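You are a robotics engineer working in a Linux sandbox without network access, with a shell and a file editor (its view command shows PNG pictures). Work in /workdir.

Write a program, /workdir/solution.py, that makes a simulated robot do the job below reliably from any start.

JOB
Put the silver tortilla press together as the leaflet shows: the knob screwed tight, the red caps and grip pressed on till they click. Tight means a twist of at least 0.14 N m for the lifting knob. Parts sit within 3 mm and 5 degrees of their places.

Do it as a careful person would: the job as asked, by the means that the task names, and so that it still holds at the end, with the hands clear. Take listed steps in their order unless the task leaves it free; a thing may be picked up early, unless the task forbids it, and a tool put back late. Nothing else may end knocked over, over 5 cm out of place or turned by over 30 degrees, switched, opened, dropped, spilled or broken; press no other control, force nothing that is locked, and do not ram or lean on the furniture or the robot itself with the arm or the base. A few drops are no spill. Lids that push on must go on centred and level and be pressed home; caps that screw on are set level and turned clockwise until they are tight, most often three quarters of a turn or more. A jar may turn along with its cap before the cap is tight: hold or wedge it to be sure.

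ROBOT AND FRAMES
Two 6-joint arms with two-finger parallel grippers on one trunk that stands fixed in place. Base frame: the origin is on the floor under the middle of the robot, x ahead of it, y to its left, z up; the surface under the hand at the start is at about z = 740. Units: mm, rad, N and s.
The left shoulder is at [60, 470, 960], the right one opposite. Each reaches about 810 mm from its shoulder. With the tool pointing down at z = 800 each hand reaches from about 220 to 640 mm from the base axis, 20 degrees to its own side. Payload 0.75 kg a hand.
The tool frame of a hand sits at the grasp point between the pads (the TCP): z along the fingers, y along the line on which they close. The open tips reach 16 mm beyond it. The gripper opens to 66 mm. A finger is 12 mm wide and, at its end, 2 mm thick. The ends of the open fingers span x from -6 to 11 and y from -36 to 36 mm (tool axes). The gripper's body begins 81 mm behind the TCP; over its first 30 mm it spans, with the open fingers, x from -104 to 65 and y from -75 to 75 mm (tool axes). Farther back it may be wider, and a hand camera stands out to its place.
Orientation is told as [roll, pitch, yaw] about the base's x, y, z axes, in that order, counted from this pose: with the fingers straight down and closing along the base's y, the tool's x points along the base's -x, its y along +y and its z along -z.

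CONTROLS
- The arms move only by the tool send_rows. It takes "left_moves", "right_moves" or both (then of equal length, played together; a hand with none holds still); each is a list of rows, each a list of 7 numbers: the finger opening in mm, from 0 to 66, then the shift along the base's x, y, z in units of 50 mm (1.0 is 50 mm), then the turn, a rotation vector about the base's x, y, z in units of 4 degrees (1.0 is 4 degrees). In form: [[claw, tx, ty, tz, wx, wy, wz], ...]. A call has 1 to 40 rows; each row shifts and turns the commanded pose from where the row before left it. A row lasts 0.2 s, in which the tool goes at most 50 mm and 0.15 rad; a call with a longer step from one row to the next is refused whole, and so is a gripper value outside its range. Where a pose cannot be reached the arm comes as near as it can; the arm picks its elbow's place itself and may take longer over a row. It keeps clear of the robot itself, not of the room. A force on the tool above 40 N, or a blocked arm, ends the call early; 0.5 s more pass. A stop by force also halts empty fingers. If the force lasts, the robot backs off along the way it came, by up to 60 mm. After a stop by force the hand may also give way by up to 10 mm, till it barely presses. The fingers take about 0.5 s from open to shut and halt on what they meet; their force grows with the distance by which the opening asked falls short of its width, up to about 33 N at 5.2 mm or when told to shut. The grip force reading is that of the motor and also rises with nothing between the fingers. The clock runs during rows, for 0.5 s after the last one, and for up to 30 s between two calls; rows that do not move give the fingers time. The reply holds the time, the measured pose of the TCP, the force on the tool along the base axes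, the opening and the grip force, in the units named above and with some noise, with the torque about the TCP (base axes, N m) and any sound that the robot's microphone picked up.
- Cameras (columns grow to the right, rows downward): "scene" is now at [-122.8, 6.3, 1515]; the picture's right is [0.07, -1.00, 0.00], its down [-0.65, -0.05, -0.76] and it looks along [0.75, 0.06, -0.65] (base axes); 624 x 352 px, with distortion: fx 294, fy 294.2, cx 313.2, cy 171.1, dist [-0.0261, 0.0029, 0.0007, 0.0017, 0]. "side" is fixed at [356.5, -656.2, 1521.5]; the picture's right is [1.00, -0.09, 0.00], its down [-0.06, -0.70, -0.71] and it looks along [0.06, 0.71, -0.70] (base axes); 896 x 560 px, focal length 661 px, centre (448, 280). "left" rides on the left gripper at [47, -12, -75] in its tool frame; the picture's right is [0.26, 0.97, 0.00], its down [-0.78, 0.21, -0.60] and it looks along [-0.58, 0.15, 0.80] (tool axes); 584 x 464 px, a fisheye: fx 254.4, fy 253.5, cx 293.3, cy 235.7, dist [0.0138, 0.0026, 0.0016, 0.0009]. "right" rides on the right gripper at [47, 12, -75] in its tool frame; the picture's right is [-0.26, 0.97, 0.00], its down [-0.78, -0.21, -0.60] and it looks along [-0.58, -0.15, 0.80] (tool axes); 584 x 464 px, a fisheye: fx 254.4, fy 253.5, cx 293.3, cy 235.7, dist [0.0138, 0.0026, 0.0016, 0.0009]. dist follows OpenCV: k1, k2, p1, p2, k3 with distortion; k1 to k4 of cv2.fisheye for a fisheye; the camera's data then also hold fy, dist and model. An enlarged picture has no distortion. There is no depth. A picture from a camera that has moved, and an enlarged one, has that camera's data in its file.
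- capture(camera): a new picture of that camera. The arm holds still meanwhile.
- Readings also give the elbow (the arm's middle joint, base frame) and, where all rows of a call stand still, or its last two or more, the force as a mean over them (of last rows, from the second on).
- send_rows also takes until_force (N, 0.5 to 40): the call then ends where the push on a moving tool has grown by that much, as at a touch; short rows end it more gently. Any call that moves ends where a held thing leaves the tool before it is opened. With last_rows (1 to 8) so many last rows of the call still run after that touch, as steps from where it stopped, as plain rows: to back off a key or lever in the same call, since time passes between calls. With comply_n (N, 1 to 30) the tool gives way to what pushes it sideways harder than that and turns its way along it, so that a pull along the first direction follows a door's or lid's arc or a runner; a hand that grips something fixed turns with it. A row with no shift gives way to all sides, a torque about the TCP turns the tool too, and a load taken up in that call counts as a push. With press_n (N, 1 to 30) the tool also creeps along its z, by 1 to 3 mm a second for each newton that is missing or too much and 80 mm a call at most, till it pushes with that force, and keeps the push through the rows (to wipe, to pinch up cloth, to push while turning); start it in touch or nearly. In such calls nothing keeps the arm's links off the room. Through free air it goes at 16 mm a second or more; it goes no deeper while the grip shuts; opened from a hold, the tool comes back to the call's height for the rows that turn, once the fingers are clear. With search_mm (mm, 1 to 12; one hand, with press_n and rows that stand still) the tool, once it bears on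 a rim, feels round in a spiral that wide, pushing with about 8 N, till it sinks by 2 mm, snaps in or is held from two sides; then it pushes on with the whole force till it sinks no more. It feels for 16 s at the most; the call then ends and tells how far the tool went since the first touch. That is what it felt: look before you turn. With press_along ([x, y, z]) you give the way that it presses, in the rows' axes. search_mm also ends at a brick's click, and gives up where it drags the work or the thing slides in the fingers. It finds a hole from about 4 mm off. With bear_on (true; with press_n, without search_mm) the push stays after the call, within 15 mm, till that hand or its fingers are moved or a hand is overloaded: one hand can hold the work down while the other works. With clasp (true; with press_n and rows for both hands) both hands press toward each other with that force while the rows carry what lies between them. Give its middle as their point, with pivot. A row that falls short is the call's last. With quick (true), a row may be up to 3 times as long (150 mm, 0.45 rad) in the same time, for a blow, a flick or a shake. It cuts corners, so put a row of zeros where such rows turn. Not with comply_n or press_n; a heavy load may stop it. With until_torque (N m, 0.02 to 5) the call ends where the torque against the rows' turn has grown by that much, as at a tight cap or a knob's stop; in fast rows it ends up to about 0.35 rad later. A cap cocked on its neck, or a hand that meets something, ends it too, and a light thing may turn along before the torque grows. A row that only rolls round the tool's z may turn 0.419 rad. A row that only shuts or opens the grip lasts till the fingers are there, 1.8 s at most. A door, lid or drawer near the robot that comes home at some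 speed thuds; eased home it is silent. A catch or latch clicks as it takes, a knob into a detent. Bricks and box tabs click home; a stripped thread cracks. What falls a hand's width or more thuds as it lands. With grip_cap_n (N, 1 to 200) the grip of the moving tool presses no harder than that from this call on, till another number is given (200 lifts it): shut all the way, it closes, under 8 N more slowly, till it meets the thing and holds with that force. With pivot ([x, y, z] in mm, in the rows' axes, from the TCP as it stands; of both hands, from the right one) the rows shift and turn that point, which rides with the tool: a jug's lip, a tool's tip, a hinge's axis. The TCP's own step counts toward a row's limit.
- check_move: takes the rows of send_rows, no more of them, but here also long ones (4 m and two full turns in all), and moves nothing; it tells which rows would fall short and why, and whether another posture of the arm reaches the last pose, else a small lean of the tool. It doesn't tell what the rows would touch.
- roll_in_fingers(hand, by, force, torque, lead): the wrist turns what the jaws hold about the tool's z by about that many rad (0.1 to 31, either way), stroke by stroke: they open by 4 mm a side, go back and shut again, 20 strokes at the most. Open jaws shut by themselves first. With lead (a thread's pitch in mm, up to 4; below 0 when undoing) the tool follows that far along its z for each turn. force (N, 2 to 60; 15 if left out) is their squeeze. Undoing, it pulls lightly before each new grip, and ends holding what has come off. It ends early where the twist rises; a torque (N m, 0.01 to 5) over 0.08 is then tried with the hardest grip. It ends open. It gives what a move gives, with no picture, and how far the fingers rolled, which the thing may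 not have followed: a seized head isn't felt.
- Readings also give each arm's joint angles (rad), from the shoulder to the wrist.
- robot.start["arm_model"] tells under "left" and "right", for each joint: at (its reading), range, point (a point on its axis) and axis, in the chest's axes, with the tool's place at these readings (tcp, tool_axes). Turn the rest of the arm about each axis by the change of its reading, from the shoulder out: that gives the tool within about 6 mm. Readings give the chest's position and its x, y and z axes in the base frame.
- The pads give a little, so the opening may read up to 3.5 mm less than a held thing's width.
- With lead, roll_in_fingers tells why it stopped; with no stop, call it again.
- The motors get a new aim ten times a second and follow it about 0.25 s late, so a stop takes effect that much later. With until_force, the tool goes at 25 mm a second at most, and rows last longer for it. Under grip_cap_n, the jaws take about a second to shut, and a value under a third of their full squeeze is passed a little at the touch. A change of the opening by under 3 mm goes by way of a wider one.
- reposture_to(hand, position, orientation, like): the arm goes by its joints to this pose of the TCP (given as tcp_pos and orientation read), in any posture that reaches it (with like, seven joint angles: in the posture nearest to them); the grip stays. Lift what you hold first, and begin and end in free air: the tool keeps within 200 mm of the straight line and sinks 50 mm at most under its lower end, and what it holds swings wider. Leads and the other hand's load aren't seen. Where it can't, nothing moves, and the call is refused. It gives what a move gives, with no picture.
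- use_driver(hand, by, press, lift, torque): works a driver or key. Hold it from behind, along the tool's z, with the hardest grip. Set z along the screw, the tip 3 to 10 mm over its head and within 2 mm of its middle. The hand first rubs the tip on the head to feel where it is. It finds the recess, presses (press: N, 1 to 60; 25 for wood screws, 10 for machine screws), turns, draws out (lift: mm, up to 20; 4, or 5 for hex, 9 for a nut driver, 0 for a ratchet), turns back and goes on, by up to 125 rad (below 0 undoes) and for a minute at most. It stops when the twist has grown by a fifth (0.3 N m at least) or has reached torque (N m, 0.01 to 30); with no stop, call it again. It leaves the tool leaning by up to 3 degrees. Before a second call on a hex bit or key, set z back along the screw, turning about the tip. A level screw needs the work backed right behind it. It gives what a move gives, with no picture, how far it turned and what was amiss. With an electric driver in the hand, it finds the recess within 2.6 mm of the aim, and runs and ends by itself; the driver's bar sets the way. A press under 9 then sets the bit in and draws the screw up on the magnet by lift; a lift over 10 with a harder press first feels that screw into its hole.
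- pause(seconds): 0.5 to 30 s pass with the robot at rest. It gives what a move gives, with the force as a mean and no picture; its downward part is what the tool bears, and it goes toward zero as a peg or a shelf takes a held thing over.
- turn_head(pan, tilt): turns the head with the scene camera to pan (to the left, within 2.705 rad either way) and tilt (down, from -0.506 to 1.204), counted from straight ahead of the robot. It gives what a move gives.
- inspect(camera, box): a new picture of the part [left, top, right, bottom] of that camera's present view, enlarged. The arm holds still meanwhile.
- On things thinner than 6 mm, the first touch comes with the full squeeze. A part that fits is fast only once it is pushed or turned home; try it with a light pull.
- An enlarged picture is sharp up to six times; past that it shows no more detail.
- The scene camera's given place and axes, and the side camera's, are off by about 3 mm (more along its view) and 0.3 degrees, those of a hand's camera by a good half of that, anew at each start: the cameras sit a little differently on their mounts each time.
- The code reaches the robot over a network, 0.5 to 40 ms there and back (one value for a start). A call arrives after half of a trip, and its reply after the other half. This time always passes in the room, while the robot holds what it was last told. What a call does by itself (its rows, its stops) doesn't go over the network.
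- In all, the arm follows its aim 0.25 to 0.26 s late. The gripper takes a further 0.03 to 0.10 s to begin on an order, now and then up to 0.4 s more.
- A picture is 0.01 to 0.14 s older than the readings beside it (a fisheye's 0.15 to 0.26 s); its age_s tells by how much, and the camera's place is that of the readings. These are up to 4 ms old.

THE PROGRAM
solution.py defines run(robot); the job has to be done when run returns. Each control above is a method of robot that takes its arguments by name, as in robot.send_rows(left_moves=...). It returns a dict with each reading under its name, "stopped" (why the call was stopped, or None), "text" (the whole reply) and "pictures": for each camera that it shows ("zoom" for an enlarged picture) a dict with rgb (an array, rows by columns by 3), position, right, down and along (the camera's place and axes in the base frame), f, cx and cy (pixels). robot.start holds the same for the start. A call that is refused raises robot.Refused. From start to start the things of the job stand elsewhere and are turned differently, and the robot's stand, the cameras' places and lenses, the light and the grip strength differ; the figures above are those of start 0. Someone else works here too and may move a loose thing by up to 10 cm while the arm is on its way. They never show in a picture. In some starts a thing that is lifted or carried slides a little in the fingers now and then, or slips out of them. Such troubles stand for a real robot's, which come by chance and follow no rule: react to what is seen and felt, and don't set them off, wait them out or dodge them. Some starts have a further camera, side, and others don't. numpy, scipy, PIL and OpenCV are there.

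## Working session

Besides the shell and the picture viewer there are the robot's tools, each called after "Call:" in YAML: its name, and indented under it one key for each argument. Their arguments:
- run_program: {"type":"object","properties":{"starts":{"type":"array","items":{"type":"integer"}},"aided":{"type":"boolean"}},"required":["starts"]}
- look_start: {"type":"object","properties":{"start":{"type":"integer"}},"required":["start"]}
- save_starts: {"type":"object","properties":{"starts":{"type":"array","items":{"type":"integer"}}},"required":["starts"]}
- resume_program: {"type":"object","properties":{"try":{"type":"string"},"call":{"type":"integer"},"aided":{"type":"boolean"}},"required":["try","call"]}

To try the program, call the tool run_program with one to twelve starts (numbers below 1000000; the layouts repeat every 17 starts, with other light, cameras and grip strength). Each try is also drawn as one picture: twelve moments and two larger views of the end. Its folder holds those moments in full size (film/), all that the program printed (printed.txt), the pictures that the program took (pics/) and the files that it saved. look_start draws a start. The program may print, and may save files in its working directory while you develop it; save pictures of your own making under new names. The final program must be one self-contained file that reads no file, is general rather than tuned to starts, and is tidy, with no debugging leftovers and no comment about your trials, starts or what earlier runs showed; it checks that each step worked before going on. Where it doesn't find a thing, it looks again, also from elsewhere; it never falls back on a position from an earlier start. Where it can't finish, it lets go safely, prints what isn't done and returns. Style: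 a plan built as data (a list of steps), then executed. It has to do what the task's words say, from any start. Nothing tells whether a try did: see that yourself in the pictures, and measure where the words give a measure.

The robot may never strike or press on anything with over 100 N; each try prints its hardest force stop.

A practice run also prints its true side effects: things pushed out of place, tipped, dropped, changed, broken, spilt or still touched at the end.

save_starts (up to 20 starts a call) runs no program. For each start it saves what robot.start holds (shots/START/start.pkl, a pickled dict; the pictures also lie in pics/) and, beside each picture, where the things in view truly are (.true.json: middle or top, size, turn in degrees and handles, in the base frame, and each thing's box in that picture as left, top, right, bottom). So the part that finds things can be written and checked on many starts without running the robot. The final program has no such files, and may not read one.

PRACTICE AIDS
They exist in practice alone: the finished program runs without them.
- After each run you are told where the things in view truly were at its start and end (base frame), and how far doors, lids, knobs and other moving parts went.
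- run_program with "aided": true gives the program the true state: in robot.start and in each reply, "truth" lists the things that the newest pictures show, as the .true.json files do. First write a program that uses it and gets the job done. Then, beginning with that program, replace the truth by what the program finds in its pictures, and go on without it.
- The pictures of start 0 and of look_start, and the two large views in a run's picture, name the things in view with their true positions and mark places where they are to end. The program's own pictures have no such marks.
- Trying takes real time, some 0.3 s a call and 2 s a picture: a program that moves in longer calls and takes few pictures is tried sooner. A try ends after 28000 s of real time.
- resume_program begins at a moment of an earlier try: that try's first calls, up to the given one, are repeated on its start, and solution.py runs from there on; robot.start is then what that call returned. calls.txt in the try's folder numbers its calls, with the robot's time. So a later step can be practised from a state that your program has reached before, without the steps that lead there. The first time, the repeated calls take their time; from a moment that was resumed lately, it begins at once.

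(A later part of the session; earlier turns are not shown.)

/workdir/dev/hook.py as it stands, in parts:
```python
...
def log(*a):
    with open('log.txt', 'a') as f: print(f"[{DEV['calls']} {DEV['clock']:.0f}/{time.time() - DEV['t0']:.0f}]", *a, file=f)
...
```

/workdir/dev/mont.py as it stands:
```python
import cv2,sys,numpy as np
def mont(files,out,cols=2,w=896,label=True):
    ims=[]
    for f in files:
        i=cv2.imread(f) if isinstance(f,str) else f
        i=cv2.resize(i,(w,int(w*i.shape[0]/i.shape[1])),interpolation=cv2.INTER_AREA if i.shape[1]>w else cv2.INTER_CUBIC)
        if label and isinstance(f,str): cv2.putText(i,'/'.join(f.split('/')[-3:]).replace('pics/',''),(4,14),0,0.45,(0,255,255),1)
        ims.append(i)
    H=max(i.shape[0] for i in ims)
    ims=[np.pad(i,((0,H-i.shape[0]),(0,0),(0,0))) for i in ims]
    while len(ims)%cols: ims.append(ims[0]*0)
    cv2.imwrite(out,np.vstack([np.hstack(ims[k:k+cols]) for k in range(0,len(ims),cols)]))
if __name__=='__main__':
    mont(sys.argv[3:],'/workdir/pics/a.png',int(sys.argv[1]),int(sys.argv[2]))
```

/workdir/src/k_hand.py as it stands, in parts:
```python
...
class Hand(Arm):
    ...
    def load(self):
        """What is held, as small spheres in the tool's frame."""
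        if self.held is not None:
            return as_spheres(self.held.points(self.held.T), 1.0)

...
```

```bash
cd /workdir; cat src/k_job.py
```

```text
def approach(hand, hold, place, sights):
    """Brings the open fingers to a part, looking twice on the way. place() is the part's pose as then known."""
    hand.claw, before = hold.opening, back(place() @ hold.T, 50)
    higher = shifted(before, 40 * Z * (1.2 + before[2, 2]))
    hand.go(higher if sights[0].parent is None and hand.posture(higher, 0.5) is not None else before)
    look([hand], sights, LOST)
    hand.way_out = -45 * hand.now[:3, 2]
    hand.slide(back(place() @ hold.T, 22), within=1.5)
    look([hand], sights)
    hand.slide(place() @ hold.T, step=10.0, within=1.0)


def take(hand, part, hold):
    """Goes to a part and pinches it."""
    approach(hand, hold, lambda: part.world, [part])
    hand.pinch(hold.grasp)


def straighten(hand, part, hold):
    """Shuts the fingers where the lever or its grip belongs, which swings the lever to the middle."""
    base, lever = part.root, part if part.kind is LEVER else part.parent
    approach(hand, hold, lambda: base.world @ part.seat.on_base, [base])
    hand.pinch(hold.grasp)
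    lever.T = lever.seat.T


def own(hand, part, hold):
    """From now on the pinched part goes with the hand."""
    part.attach(hand.tool, inv(hold.grasp.T))
    hand.held, part.seat = part, None


def draw(hand, poses, force):
    """Slides the held part through poses of its own, leading with the force that this takes."""
    tools = [T @ inv(hand.held.T) for T in poses]
    hand.exert = hand.exert * Z + force * unit((tools[-1] - hand.now)[:3, 3] * (1, 1, 0))
    hand.slide(*tools, step=12.0, touching=True)


def release(hand, T):
    """Leaves the held part loose, where it rests at about T."""
    part = hand.held
    part.attach(None, T)
    hand.let_go()
    look([hand], [part], LOST)


def pick(hand, part, hold):
    lift = lift_of(part)
    hand.other.go_home()
    take(hand, part, hold)
    own(hand, part, hold)
    if hold.drag is not None:
        draw(hand, [hold.drag @ hold.turn], 0.4 * part.kind.weight)
    hand.exert, hand.way_out = part.kind.weight * Z, None
    hand.slide(shifted(hand.now, lift), step=10.0, within=4.0)
    look([hand], [part])


def put(hand, T):
    """Sets the held part down at T."""
    def tool(height):
        return shifted(T, height * Z) @ inv(hand.held.T)

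    hand.go(tool(45))
    with suppress(Unseen):
        look([hand], [hand.held])
    hand.check_hold()
    hand.slide(tool(10), step=12.0, within=2.0)
    hand.slide(tool(-8), step=4.0, touching=True)
    release(hand, T)


class Job:
    """The hands, the parts, and the moving of parts about the bench."""

    def __init__(self, robot):
        self.robot, self.room = robot, Room()
        self.hands = [Hand(robot, side, robot.start, self.room) for side in ('left', 'right')]
        self.hands[0].other, self.hands[1].other = self.hands[::-1]
        self.head = Head(robot, self.room)
        self.room.parts = [Part(kind) for kind in (BASE, UPPER, LOWER, LEVER, PIN, PIN, GRIP, KNOB, CAP, CAP)]
        self.base, self.upper = self.room.parts[:2]
        self.base.seat, self.station, self.attempt = BASE_SEAT, None, 0

    def seated(self, seat):
        return next((part for part in self.room.parts if part.seat is seat), None)

    def loose(self):
        return [part for part in self.room.parts if part.seat is None and part.parent is None]

    def obstacles(self, *without):
        return self.room.obstacles(*without, *(hand.tool for hand in self.hands))

    def fixtures(self):
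        """The obstacles that cannot be moved aside."""
        return self.obstacles(self.base, *(p for p in self.loose() if not self.room.in_holder(p.kind, p.T)))

    def zone(self):
        """The patch of the bench that is kept free for building."""
        return [shadow(apply(self.base.T if self.station is None else self.station, WORKSPACE))]

    def go_home(self):
        for hand in sorted(self.hands, key=lambda h: -h.now[2, 3]):
            hand.go_home()

    def survey(self):
        """Finds the base and all loose parts; what the head misses from three bearings, the hands look for."""
        self.go_home()
        missing, seen = [self.base] + self.loose(), False
        for pan in (0.15, -0.2, 0.5):
            if missing and self.head.overlook(pan):
                seen = True
                self.head.locate(missing)
                missing = [part for part in missing if not part.found]
        if not seen:
            raise Trouble('the parts board is not in sight')
        for hand, x, y in [(h, x, -h.chain.sign * y) for h in self.hands for y in (80, 330) for x in (330, 520)]:
            if missing:
                missing = self.search(hand, vec(x, y, TABLE), missing)
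        self.go_home()
        if missing:
            raise Trouble(f'the {missing[0].name} is nowhere to be seen')

    def search(self, hand, spot, parts):
        """Looks for parts with a hand's camera from high above a spot; gives those that it does not see."""
        T = lookout(hand, spot, Z, hand.other.spheres(hand.other.home), 200)
        if T is None:
            return parts
        hand.other.go_home()
        hand.go(T, 20.0)
        hand.read(self.robot.pause(seconds=0.5))
        view = true_view(hand.shot())
        for part in parts:
            for T in candidates([view], self.room, part)[:4]:
                best = examine(view, self.room, part, T, hand.shapes())
                if best.score > 0.8 * part.kind.score and not part.found:
                    part.T, part.found = best.T, True
        return [part for part in parts if not part.found]

    def glance(self, part):
        """Has the nearer hand look at a part from above, if it can."""
        hand = min(self.hands, key=lambda h: norm(h.chain.shoulder - part.middle))
        hand.other.go_home()
        T = lookout(hand, part.middle, Z, hand.other.body(), 50 + 0.7 * part.solid.radius)
        if T is not None:
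            hand.go(T, 10.0)
            look([hand], [part], LOST)

    def look_over(self, *parts):
        """Has both hands look at the press, each from its own side, and at some of its parts."""
        self.go_home()
        eyes, spot = [], apply(self.base.T, 40 * Z)
        for hand in self.hands:
            T = lookout(hand, spot, Z - 0.7 * hand.chain.sign * Y, hand.other.body(), 130)
            if T is not None:
                hand.go(T, 10.0)
                eyes.append(hand)
        if not eyes:
            raise Trouble('no hand can look at the press')
        look(eyes, [self.base, *parts], LOST)

    def confirm(self, part):
        """Looks again for a part that should be in its seat; if the press shows without it, it counts as loose."""
        try:
            self.look_over(part)
        except Unseen:
            if self.base.score < 0.6 * BASE.score:
                raise
        if part.count > 10 and part.score < (0.68 if part.kind.round else 0.4) * part.kind.score:
            part.attach(None)
            part.seat, part.fast, part.seen_close = None, False, False
            raise Trouble(f'the {part.name} is not in its place')

    def goals(self, seat):
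        """The holds that can put a part into its seat."""
        base = self.base.T if self.station is None else self.station
        for spare in (1.0, 0.4):
            found = seat_holds(self.hands, seat, base, self.fixtures(), spare)
            if found:
                break
        return found

    def small(self, but, socketed=False):
        """The small loose parts; socketed: the pins that still stand in their sockets count too."""
        return [p for p in self.loose() if p.kind.round and p not in but and (socketed or not self.room.in_holder(p.kind, p.T))]

    def picks(self, part, zone, busy=()):
        """The holds that lift a part, once the small parts in its way are moved aside and it is slid within reach."""
        stuck = 0
        for _ in range(8):
            found = picks_of(self.hands, part, self.obstacles())
            if found:
                return found
            small = self.small([part, *busy], stuck > 0)
            bare = self.obstacles(*small)
            blocked = picks_of(self.hands, part, bare)
            slide = None if blocked else cheapest(slides_of(self.hands, part, self.obstacles()).values())
            if slide is not None:
                slide.hand.other.go_home()
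                take(slide.hand, part, slide)
                own(slide.hand, part, slide)
                draw(slide.hand, [slide.drag], 0.4 * part.kind.weight)
                release(slide.hand, pose(part.world[:3, :3], (*part.world[:2, 3], slide.drag[2, 3])))
                continue
            hold = cheapest((blocked or slides_of(self.hands, part, bare)).values())
            if hold is not None:
                lane = [shadow(below(hold.spheres, 780), part.points(), part.points(hold.drag))]
                blocker = min(small, key=lambda p: apart(lane, p.points()))
                self.park(blocker, zone + lane + [shadow(blocker.points())], [part, *busy])
            elif stuck > 1:
                break
            else:
                stuck += 1
                self.glance(part)
        raise Trouble(f'no hand can pick up the {part.name}')

    def hop(self, part, picks, goals, zone):
        plan = next_hop(self.room, part, picks, goals, zone)
        if plan is None:
            return False
        hold, T, there = plan
        pick(hold.hand, part, hold)
        put(hold.hand, T @ there.turn)
        return True

    def next_seat(self, kind):
        return next(seat for seat in SEATS if seat.kind is kind and self.seated(seat) is None)

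    def park(self, part, zone, busy=(), ready=False):
        """Moves a part out of a zone, if possible to where it can be picked up for its seat without more ado.

        busy: the parts that it makes way for. ready: it has to lie so, even if it is out of the zone already."""
        goals = None
        for _ in range(5):
            clear = not busy and self.room.in_holder(part.kind, part.T) or outside(zone, part.kind, part.T)
            if clear and not ready:
                return
            goals = goals or self.goals(self.next_seat(part.kind))
            picks = self.picks(part, zone, busy)
            if clear and (not goals or any(key in goals and picks[key].drag is None for key in picks)):
                return
            if not self.hop(part, picks, goals, zone):
                if clear:
                    return
                if not self.hop(part, picks, {}, zone):
                    break
        raise Trouble(f'there is no place to set the {part.name} aside')

    def clear(self, zone, but=None):
        """Moves all parts out of a zone, but for those that stand in their holders."""
        for part in sorted(self.loose(), key=lambda p: (p.kind.weight, p.middle[0])):
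            if part is not but:
                self.park(part, zone)

    def fetch(self, seat):
        """Picks up a part for a seat, by way of other hands and grasps if need be; gives the hold for the seat."""
        self.clear(self.zone())
        goals = self.goals(seat)
        if not goals:
            raise Trouble(f'no hand can put the {seat.kind.name} in its place')
        shoulder = cheapest(goals.values()).hand.chain.shoulder
        part = min((p for p in self.loose() if p.kind is seat.kind),
                   key=lambda p: norm(p.middle - shoulder) + 300 * (p.kind is CAP) * (1 - p.T[2, 2]))
        for _ in range(5):
            picks = self.picks(part, self.zone())
            key = min((k for k in picks if k in goals), key=lambda k: picks[k].cost + goals[k].cost, default=None)
            if key is not None:
                pick(key[0], part, picks[key])
                return goals[key]
            if not self.hop(part, picks, goals, []):
                break
        raise Trouble(f'the {part.name} cannot be grasped the way that its place needs')

    def put_away(self, hand):
        """Sets a held part down on a free spot, or else where it is."""
        part, obstacles, T = hand.held, self.obstacles(), inv(hand.held.T)
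        hand.grasp = Grasp(apply(T, PINCH), T[:3, 2], T[:3, 1], hand.grasp.width, hand.grasp.slant)
        for zone in (self.zone(), []):
            for T in rests(self.room, part, [hand], zone, 6):
                hold = best_hold(hand, hand.grasp, part.kind, T, 45 * Z, obstacles, reach=LAY_REACH)
                if hold is not None:
                    return put(hand, T @ hold.turn)
        raise Trouble(f'there is no place to put the {part.name} down')

    def lower(self, hand):
        """Lowers a held part straight down till it or the hand meets something, and lets it go."""
        body, obstacles, part = hand.body(), self.obstacles(), hand.held
        drop = next(d for d in range(0, 600, 3) if gap_to(body - (0, 0, d, 0), obstacles) < -3)
        with suppress(Trouble):
            hand.slide(shifted(hand.now, -drop * Z), step=6.0, touching=True)
        part.attach(None)
        part.seen_close = False
        hand.let_go()

    def free_hand(self, hand):
        """Gets a hand out of whatever it was doing."""
        part = hand.held
        if part is not None and (part is self.base or hand.claw > 0 or hand.width < 4 or part.seat is not None):
            part.attach(None) if part.seat in (None, BASE_SEAT) else part.attach(self.seated(part.seat.on), part.seat.T)
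            part.seen_close, hand.held = False, None
        if hand.held is None and hand.grasp is not None:
            hand.let_go()
        elif hand.way_out is not None:
            way_out, hand.way_out = hand.way_out, None
            hand.slide(shifted(hand.now, way_out), step=6.0, touching=True)

    def recover(self):
        """After trouble, leaves the hands empty and clear."""
        for hand in sorted(self.hands, key=lambda h: h.held is not None):
            hand.exert, hand.wring = hand.exert * Z, 0.0
            with suppress(Trouble, self.robot.Refused):
                self.free_hand(hand)
        for hand in sorted(self.hands, key=lambda h: h.held is not None):
            for rid in (self.put_away, self.put_away, self.put_away, self.lower, self.lower):
                with suppress(Trouble, self.robot.Refused):
                    if hand.grasp is not None:
                        self.free_hand(hand)
                    if hand.held is not None:
                        rid(hand)
                    hand.go_home()
```

```bash
cd /workdir; cat dev/ld.py; cat dev/t6.py; ls shots | tr '\n' ' '; ls shots/5000 shots/5000/pics; grep -n "View(" src/*.py dev/fake.py dev/ld.py; grep -n "level(0\|\.level(\|\.rgb" src/*.py
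```

```text
"""helpers: load(run, call) -> job from a saved state"""
import sys,os
_argv=sys.argv; sys.argv=sys.argv[:1]
os.environ['OMP_NUM_THREADS']='1'
for m in 'geom cam solid fit kin arm parts kinds room hand find look plan haul job steps'.split():
    exec(compile(open(f'/workdir/src/k_{m}.py').read(),f'/workdir/src/k_{m}.py','exec'))
os.makedirs('/tmp/w',exist_ok=True); os.chdir('/tmp/w'); exec(open('/workdir/dev/hook.py').read()); sys.argv=_argv
def calls(run):
    f=open(f'/workdir/runs/{run}/calls.pk','rb'); out={}
    while True:
        try: n,*r=pickle.load(f); out[n]=r
        except EOFError: return out
def load(run,call): return load_state(None,pickle.load(open(f'/workdir/runs/{run}/st_{call}.pkl','rb'))[1])
import json
def picture(run,name):
    d=json.load(open(f'/workdir/runs/{run}/pics/{name}.json')); d['rgb']=cv2.imread(f'/workdir/runs/{run}/pics/{name}.png')[...,::-1].copy(); return d
def draw_on(view,bodies,blockers=(),camera=None,k=1.0):
    im=cv2.resize(view.rgb[...,::-1],None,fx=k,fy=k)
    for b in bodies:
        for u,v in view.pixels(visible_edges(view,camera or Frame(view.T),b,list(blockers))[0])*k+(k-1)/2: cv2.circle(im,(int(u*4),int(v*4)),4,(0,255,0),-1,8,2)
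    return im
def look_state(run,name):
    job,shots,hands,parts,span=load_state(None,open(f'/workdir/runs/{run}/{name}.pk','rb').read()); DEV['job']=job; out=[]
    for d,c in shots:
        v=object.__new__(View); v.__dict__.update(d); v.levels={}; out.append((v,c))
    return job,out,hands,parts,span
def crop_on(view,camera,bodies,blockers,point,half=60,k=5):
    im=draw_on(view,bodies,blockers,camera,k); u,v=(view.pixels(apply(inv(camera.world),point))*k).astype(int); h=half*k
    return cv2.copyMakeBorder(im,h,h,h,h,0)[v:v+2*h,u:u+2*h]
# offline survey on the saved zooms of runs 038/039; writes dev/lay/N.pkl
import os,time; os.environ['MODS']='k_geom k_cam k_solid k_fit k_parts k_kinds k_room k_find'
exec(open('/workdir/dev/lib.py').read())
N={'base':'press base','lower plate':'lower press plate','upper plate':'upper press plate','lever':'press lever','pin':'pivot pin','grip':'lever grip','cap':'pin cap','knob':'lifting knob'}
class R:
    def __init__(s,r): s.r=r; s.z=[load(f) for f in zooms(r)]
    def turn_head(s,**k): pass
    def capture(s,camera):
        f=sorted(glob.glob(f'/workdir/runs/{s.r}/pics/*scene.png'))[-1]; d=json.load(open(f.replace('.png','.json'))); d['rgb']=cv2.imread(f)[:,:,::-1].copy(); return {'pictures':{'scene':d}}
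def closeup(s,p,size):
    return min(s.robot.z,key=lambda z:np.abs((z.project(p)-(312,176))/(312,176)).max()+abs(np.log(max(size,330)/(352*norm(p-z.T[:3,3])/z.f[0])))*.5)
Head.closeup=closeup; ex=examine; sc=[]
def examine(*a):
    b=ex(*a); sc.append(b.score); return b
os.makedirs('/workdir/dev/lay',exist_ok=True)
for s in map(int,sys.argv[1:]):
    r=os.path.basename(glob.glob(f'/workdir/runs/03[89]_start{s}')[0]); _,_,tr,ml,mr=pickle.load(open(f'/workdir/runs/{r}/survey.pkl','rb'))
    room=Room(); room.parts=[Part(k) for k in (BASE,UPPER,LOWER,LEVER,PIN,PIN,GRIP,KNOB,CAP,CAP)]; h=Head(R(r),room); h.overlook(0); o=[]; es=[]
    for p in room.parts:
        del sc[:]; h.locate([p]); ts=[t for t in tr if t['name']==N[p.name]]; t=min(ts,key=lambda t:norm(p.middle-t['centre'])); e=p.middle-t['centre']; tl=np.degrees(np.arccos(np.clip(p.T[2,2],-1,1))); es.append(e)
        o.append(f"{p.name[:2]}{'' if p.found else '!!'} {'/'.join(f'{x*100:.0f}' for x in sc)} e{norm(e):.0f}"+(f" t{tl:.0f}" if tl>9 else ''))
    print(s,' | '.join(o),flush=True)
0 1 10 11 12 13 14 15 16 2 3 4 5 5000 5001 5002 5003 5004 5005 5006 5007 5008 5009 5010 5011 5012 5013 5014 5015 5016 5017 5018 5019 6 7 8 9 shots/5000:
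pics
start.pkl

shots/5000/pics:
000_left.json
000_left.png
000_left.true.json
000_right.json
000_right.png
000_right.true.json
000_scene.json
000_scene.png
000_scene.true.json
000_side.json
000_side.png
000_side.true.json
src/k_find.py:152:        view = View(picture)
src/k_hand.py:175:        view = View(self.robot.capture(camera=self.side)['pictures'][self.side])
src/k_cam.py:5:        self.rgb = pic['rgb']
src/k_cam.py:6:        self.height, self.width = self.rgb.shape[:2]
src/k_cam.py:19:                image = cv2.pyrDown(self.level(n - 1, tone))
src/k_cam.py:21:                c = self.level(0)
src/k_cam.py:24:                image = -1.5 * self.level(0).max(-1)
src/k_cam.py:26:                image = 16 * np.sqrt(cv2.GaussianBlur(self.rgb.astype(np.float32), (0, 0), 0.8) + 8)
src/k_cam.py:33:            image = self.level(n, tone)
src/k_find.py:3:    c = view.level(0)
src/k_find.py:59:        return view.sample(view.level(0, tone), view.pixels(apply(inv(camera.world) @ T, points))[None])[0]
src/k_find.py:78:    red = view.sample(view.level(0)[..., 0], view.pixels(apply(M, disc + height * Z))[None])[0]
src/k_fit.py:56:        image = view.level(level, body.solid.tone)
```

```bash
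cd /workdir; cat > dev/t30.py <<'E'
import pickle, glob, numpy as np, cv2
rows=[]
def tint(rgb):
    c = cv2.GaussianBlur(rgb.astype(np.float32),(0,0),1.5)[::3,::3].reshape(-1,3)
    c = c[(c.min(1)>50)&(c.max(1)<240)]
    l = np.log(c); d = l - l[:,1:2]
    d = d[(np.abs(d).max(1)<0.35)]
    return np.exp(np.median(d,0)), len(d)
for f in sorted(glob.glob('shots/*/start.pkl'), key=lambda f:int(f.split('/')[1])):
    s=pickle.load(open(f,'rb'))
    out=f.split('/')[1].rjust(5)
    for cam in ('scene','left','right'):
        t,n=tint(s['pictures'][cam]['rgb']); out+=f'  {cam} {t[0]:.2f} {t[2]:.2f} ({n:5d}) m{np.median(s["pictures"][cam]["rgb"]):.0f}'
    print(out)
E
python dev/t30.py
```

```text
    0  scene 1.04 0.85 (18186) m120  left 1.07 0.85 (15950) m86  right 1.01 0.89 (14315) m102
    1  scene 0.95 0.90 (18279) m107  left 0.99 0.87 (14484) m96  right 1.00 0.86 (13315) m84
    2  scene 1.05 0.84 (19110) m101  left 1.05 0.86 (13972) m109  right 1.03 0.86 (13753) m109
    3  scene 1.01 0.90 (19443) m123  left 1.06 0.88 (14614) m87  right 1.05 0.86 (13971) m107
    4  scene 1.03 0.82 (17520) m107  left 1.08 0.82 (14823) m75  right 1.03 0.83 (14536) m79
    5  scene 1.06 0.84 (18301) m99  left 1.03 0.85 (14586) m118  right 1.06 0.85 (15263) m97
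    6  scene 1.01 0.93 (19893) m92  left 1.06 0.91 (16445) m89  right 1.01 0.91 (15388) m99
    7  scene 1.03 0.85 (19869) m103  left 1.03 0.88 (14715) m101  right 1.00 0.89 (12526) m95
    8  scene 1.01 0.92 (21796) m144  left 0.99 0.93 (14291) m101  right 0.99 0.93 (18368) m110
    9  scene 1.07 0.85 (19370) m128  left 1.04 0.88 (14335) m108  right 1.01 0.87 (13359) m111
   10  scene 1.08 0.86 (17329) m88  left 1.05 0.87 (14259) m88  right 1.08 0.83 (14494) m90
   11  scene 1.01 0.83 (18069) m111  left 1.07 0.84 (15790) m82  right 1.06 0.83 (14018) m73
   12  scene 1.00 0.87 (16528) m78  left 1.02 0.85 (15515) m82  right 1.01 0.86 (15514) m81
   13  scene 0.97 0.88 (18729) m117  left 1.03 0.88 (15520) m104  right 1.06 0.84 (15957) m92
   14  scene 1.04 0.86 (18770) m117  left 1.08 0.84 (16236) m84  right 1.08 0.84 (13560) m100
   15  scene 1.07 0.84 (16929) m90  left 1.06 0.84 (15530) m110  right 1.09 0.83 (16052) m88
   16  scene 0.98 0.88 (18895) m107  left 1.00 0.87 (18153) m115  right 1.01 0.86 (14263) m114
 5000  scene 1.01 0.84 (18580) m94  left 1.03 0.84 (15867) m88  right 1.03 0.82 (12408) m74
 5001  scene 1.05 0.85 (19500) m105  left 1.02 0.85 (15042) m102  right 0.97 0.88 (14924) m92
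 5002  scene 1.02 0.88 (19194) m104  left 0.99 0.90 (15437) m90  right 1.02 0.88 (15863) m105
 5003  scene 1.05 0.83 (16197) m99  left 1.05 0.85 (14722) m94  right 1.03 0.86 (12780) m88
 5004  scene 1.08 0.84 (19527) m103  left 1.04 0.85 (14205) m95  right 1.04 0.89 (13535) m92
 5005  scene 1.01 0.89 (21227) m166  left 1.02 0.92 (14351) m100  right 0.99 0.92 (15339) m115
 5006  scene 1.05 0.82 (19932) m124  left 1.06 0.85 (15145) m108  right 1.05 0.82 (15326) m105
 5007  scene 1.08 0.83 (17451) m83  left 1.05 0.85 (14804) m98  right 1.07 0.84 (14084) m90
 5008  scene 1.08 0.81 (19646) m134  left 1.04 0.83 (15059) m90  right 1.06 0.78 ( 9288) m111
 5009  scene 1.06 0.86 (19936) m130  left 1.03 0.92 (16516) m94  right 1.04 0.89 (14752) m90
 5010  scene 1.03 0.87 (17785) m111  left 1.06 0.87 (14274) m100  right 1.05 0.87 (14674) m101
 5011  scene 1.01 0.89 (19861) m120  left 1.05 0.88 (15412) m120  right 1.05 0.87 (15792) m101
 5012  scene 1.06 0.86 (17579) m111  left 1.04 0.88 (14561) m94  right 1.12 0.85 (13769) m99
 5013  scene 1.07 0.85 (18864) m100  left 1.09 0.83 (16508) m90  right 1.08 0.85 (16319) m101
 5014  scene 1.02 0.82 (17621) m103  left 1.02 0.82 (17735) m117  right 0.99 0.86 (13171) m98
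 5015  scene 1.00 0.85 (18049) m104  left 1.02 0.86 (15796) m83  right 1.08 0.82 (13014) m92
 5016  scene 1.08 0.84 (19710) m138  left 1.06 0.85 (14577) m101  right 1.10 0.83 (12788) m94
 5017  scene 1.06 0.85 (18013) m116  left 1.11 0.86 (16166) m94  right 1.08 0.86 (16020) m86
 5018  scene 1.02 0.84 (19400) m125  left 1.07 0.83 (14975) m100  right 1.05 0.83 (11116) m115
 5019  scene 0.99 0.93 (17235) m91  left 1.07 0.89 (14609) m81  right 1.03 0.89 (12409) m86
```

```bash
cd /workdir; ls runs/046_start74/pics | head -30; cat > dev/t31.py <<'E'
import pickle, glob, numpy as np, cv2,sys
def tint(rgb):
    c = cv2.GaussianBlur(rgb.astype(np.float32),(0,0),1.5)[::3,::3].reshape(-1,3)
    c = c[(c.min(1)>50)&(c.max(1)<240)]
    l = np.log(c); d = l - l[:,1:2]
    d = d[(np.abs(d).max(1)<0.35)]
    return np.exp(np.median(d,0)), len(d)
for f in sorted(glob.glob(f'runs/{sys.argv[1]}/pics/*.png'))[:int(sys.argv[2])]:
    rgb=cv2.imread(f)[...,::-1]; t,n=tint(rgb); print(f.split('/')[-1], f'{t[0]:.2f} {t[2]:.2f} ({n}) m{np.median(rgb):.0f}')
E
python dev/t31.py 046_start74 14; python dev/t31.py 046_start73 30; python dev/mont.py 2 620 $(ls runs/046_start74/pics/*.png | head -4)
```

```text
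000_left.json
000_left.png
000_right.json
000_right.png
000_scene.json
000_scene.png
000_side.json
000_side.png
002_left.json
002_left.png
004_right.json
004_right.png
009_scene.json
009_scene.png
011_scene.json
011_scene.png
013_scene.json
013_scene.png
015_scene.json
015_scene.png
017_scene.json
017_scene.png
019_scene.json
019_scene.png
021_scene.json
021_scene.png
023_scene.json
023_scene.png
025_scene.json
025_scene.png
000_left.png 1.05 0.92 (16398) m86
000_right.png 1.01 0.93 (14263) m114
000_scene.png 0.84 1.03 (19302) m119
000_side.png 1.03 0.94 (41431) m130
002_left.png 1.05 0.91 (14860) m92
004_right.png 1.01 0.93 (14078) m120
009_scene.png 0.84 1.03 (19448) m124
011_scene.png 0.84 1.02 (19625) m115
013_scene.png 0.84 1.03 (19824) m135
015_scene.png 0.84 1.03 (19451) m124
017_scene.png 0.84 1.02 (19632) m115
019_scene.png 0.84 1.03 (19853) m135
021_scene.png 0.84 1.03 (19459) m124
023_scene.png 0.84 1.02 (19650) m115
000_left.png 1.00 0.91 (15539) m108
000_right.png 1.00 0.89 (16711) m114
000_scene.png 0.92 0.95 (20640) m149
000_side.png 0.98 0.93 (41702) m114
002_left.png 1.00 0.91 (15515) m121
004_right.png 1.00 0.89 (17029) m109
009_scene.png 0.92 0.95 (20659) m129
010_zoom.png 0.93 0.91 (20100) m126
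011_zoom.png 0.93 0.92 (16242) m132
012_zoom.png 0.92 0.90 (17140) m115
013_zoom.png 0.93 0.87 (15695) m118
014_zoom.png 0.92 0.97 (13231) m123
015_zoom.png 0.92 0.90 (16702) m109
016_zoom.png 0.92 0.95 (18218) m111
018_zoom.png 0.92 0.97 (14432) m123
019_zoom.png 0.91 0.94 (10114) m120
021_zoom.png 0.92 0.94 (17920) m112
023_zoom.png 0.92 0.90 (14718) m113
024_zoom.png 0.92 0.90 (14724) m113
025_zoom.png 0.93 0.89 (16157) m127
026_zoom.png 0.93 0.88 (13804) m123
027_zoom.png 0.93 0.89 (16166) m127
028_zoom.png 0.93 0.87 (13776) m123
029_zoom.png 0.93 0.90 (14582) m136
031_zoom.png 0.93 0.87 (14834) m121
032_zoom.png 0.93 0.91 (18508) m158
034_zoom.png 0.93 0.88 (16411) m123
039_right.png 1.00 0.91 (11737) m93
042_right.png 1.00 0.90 (12359) m97
048_right.png 1.00 0.90 (12054) m73
```

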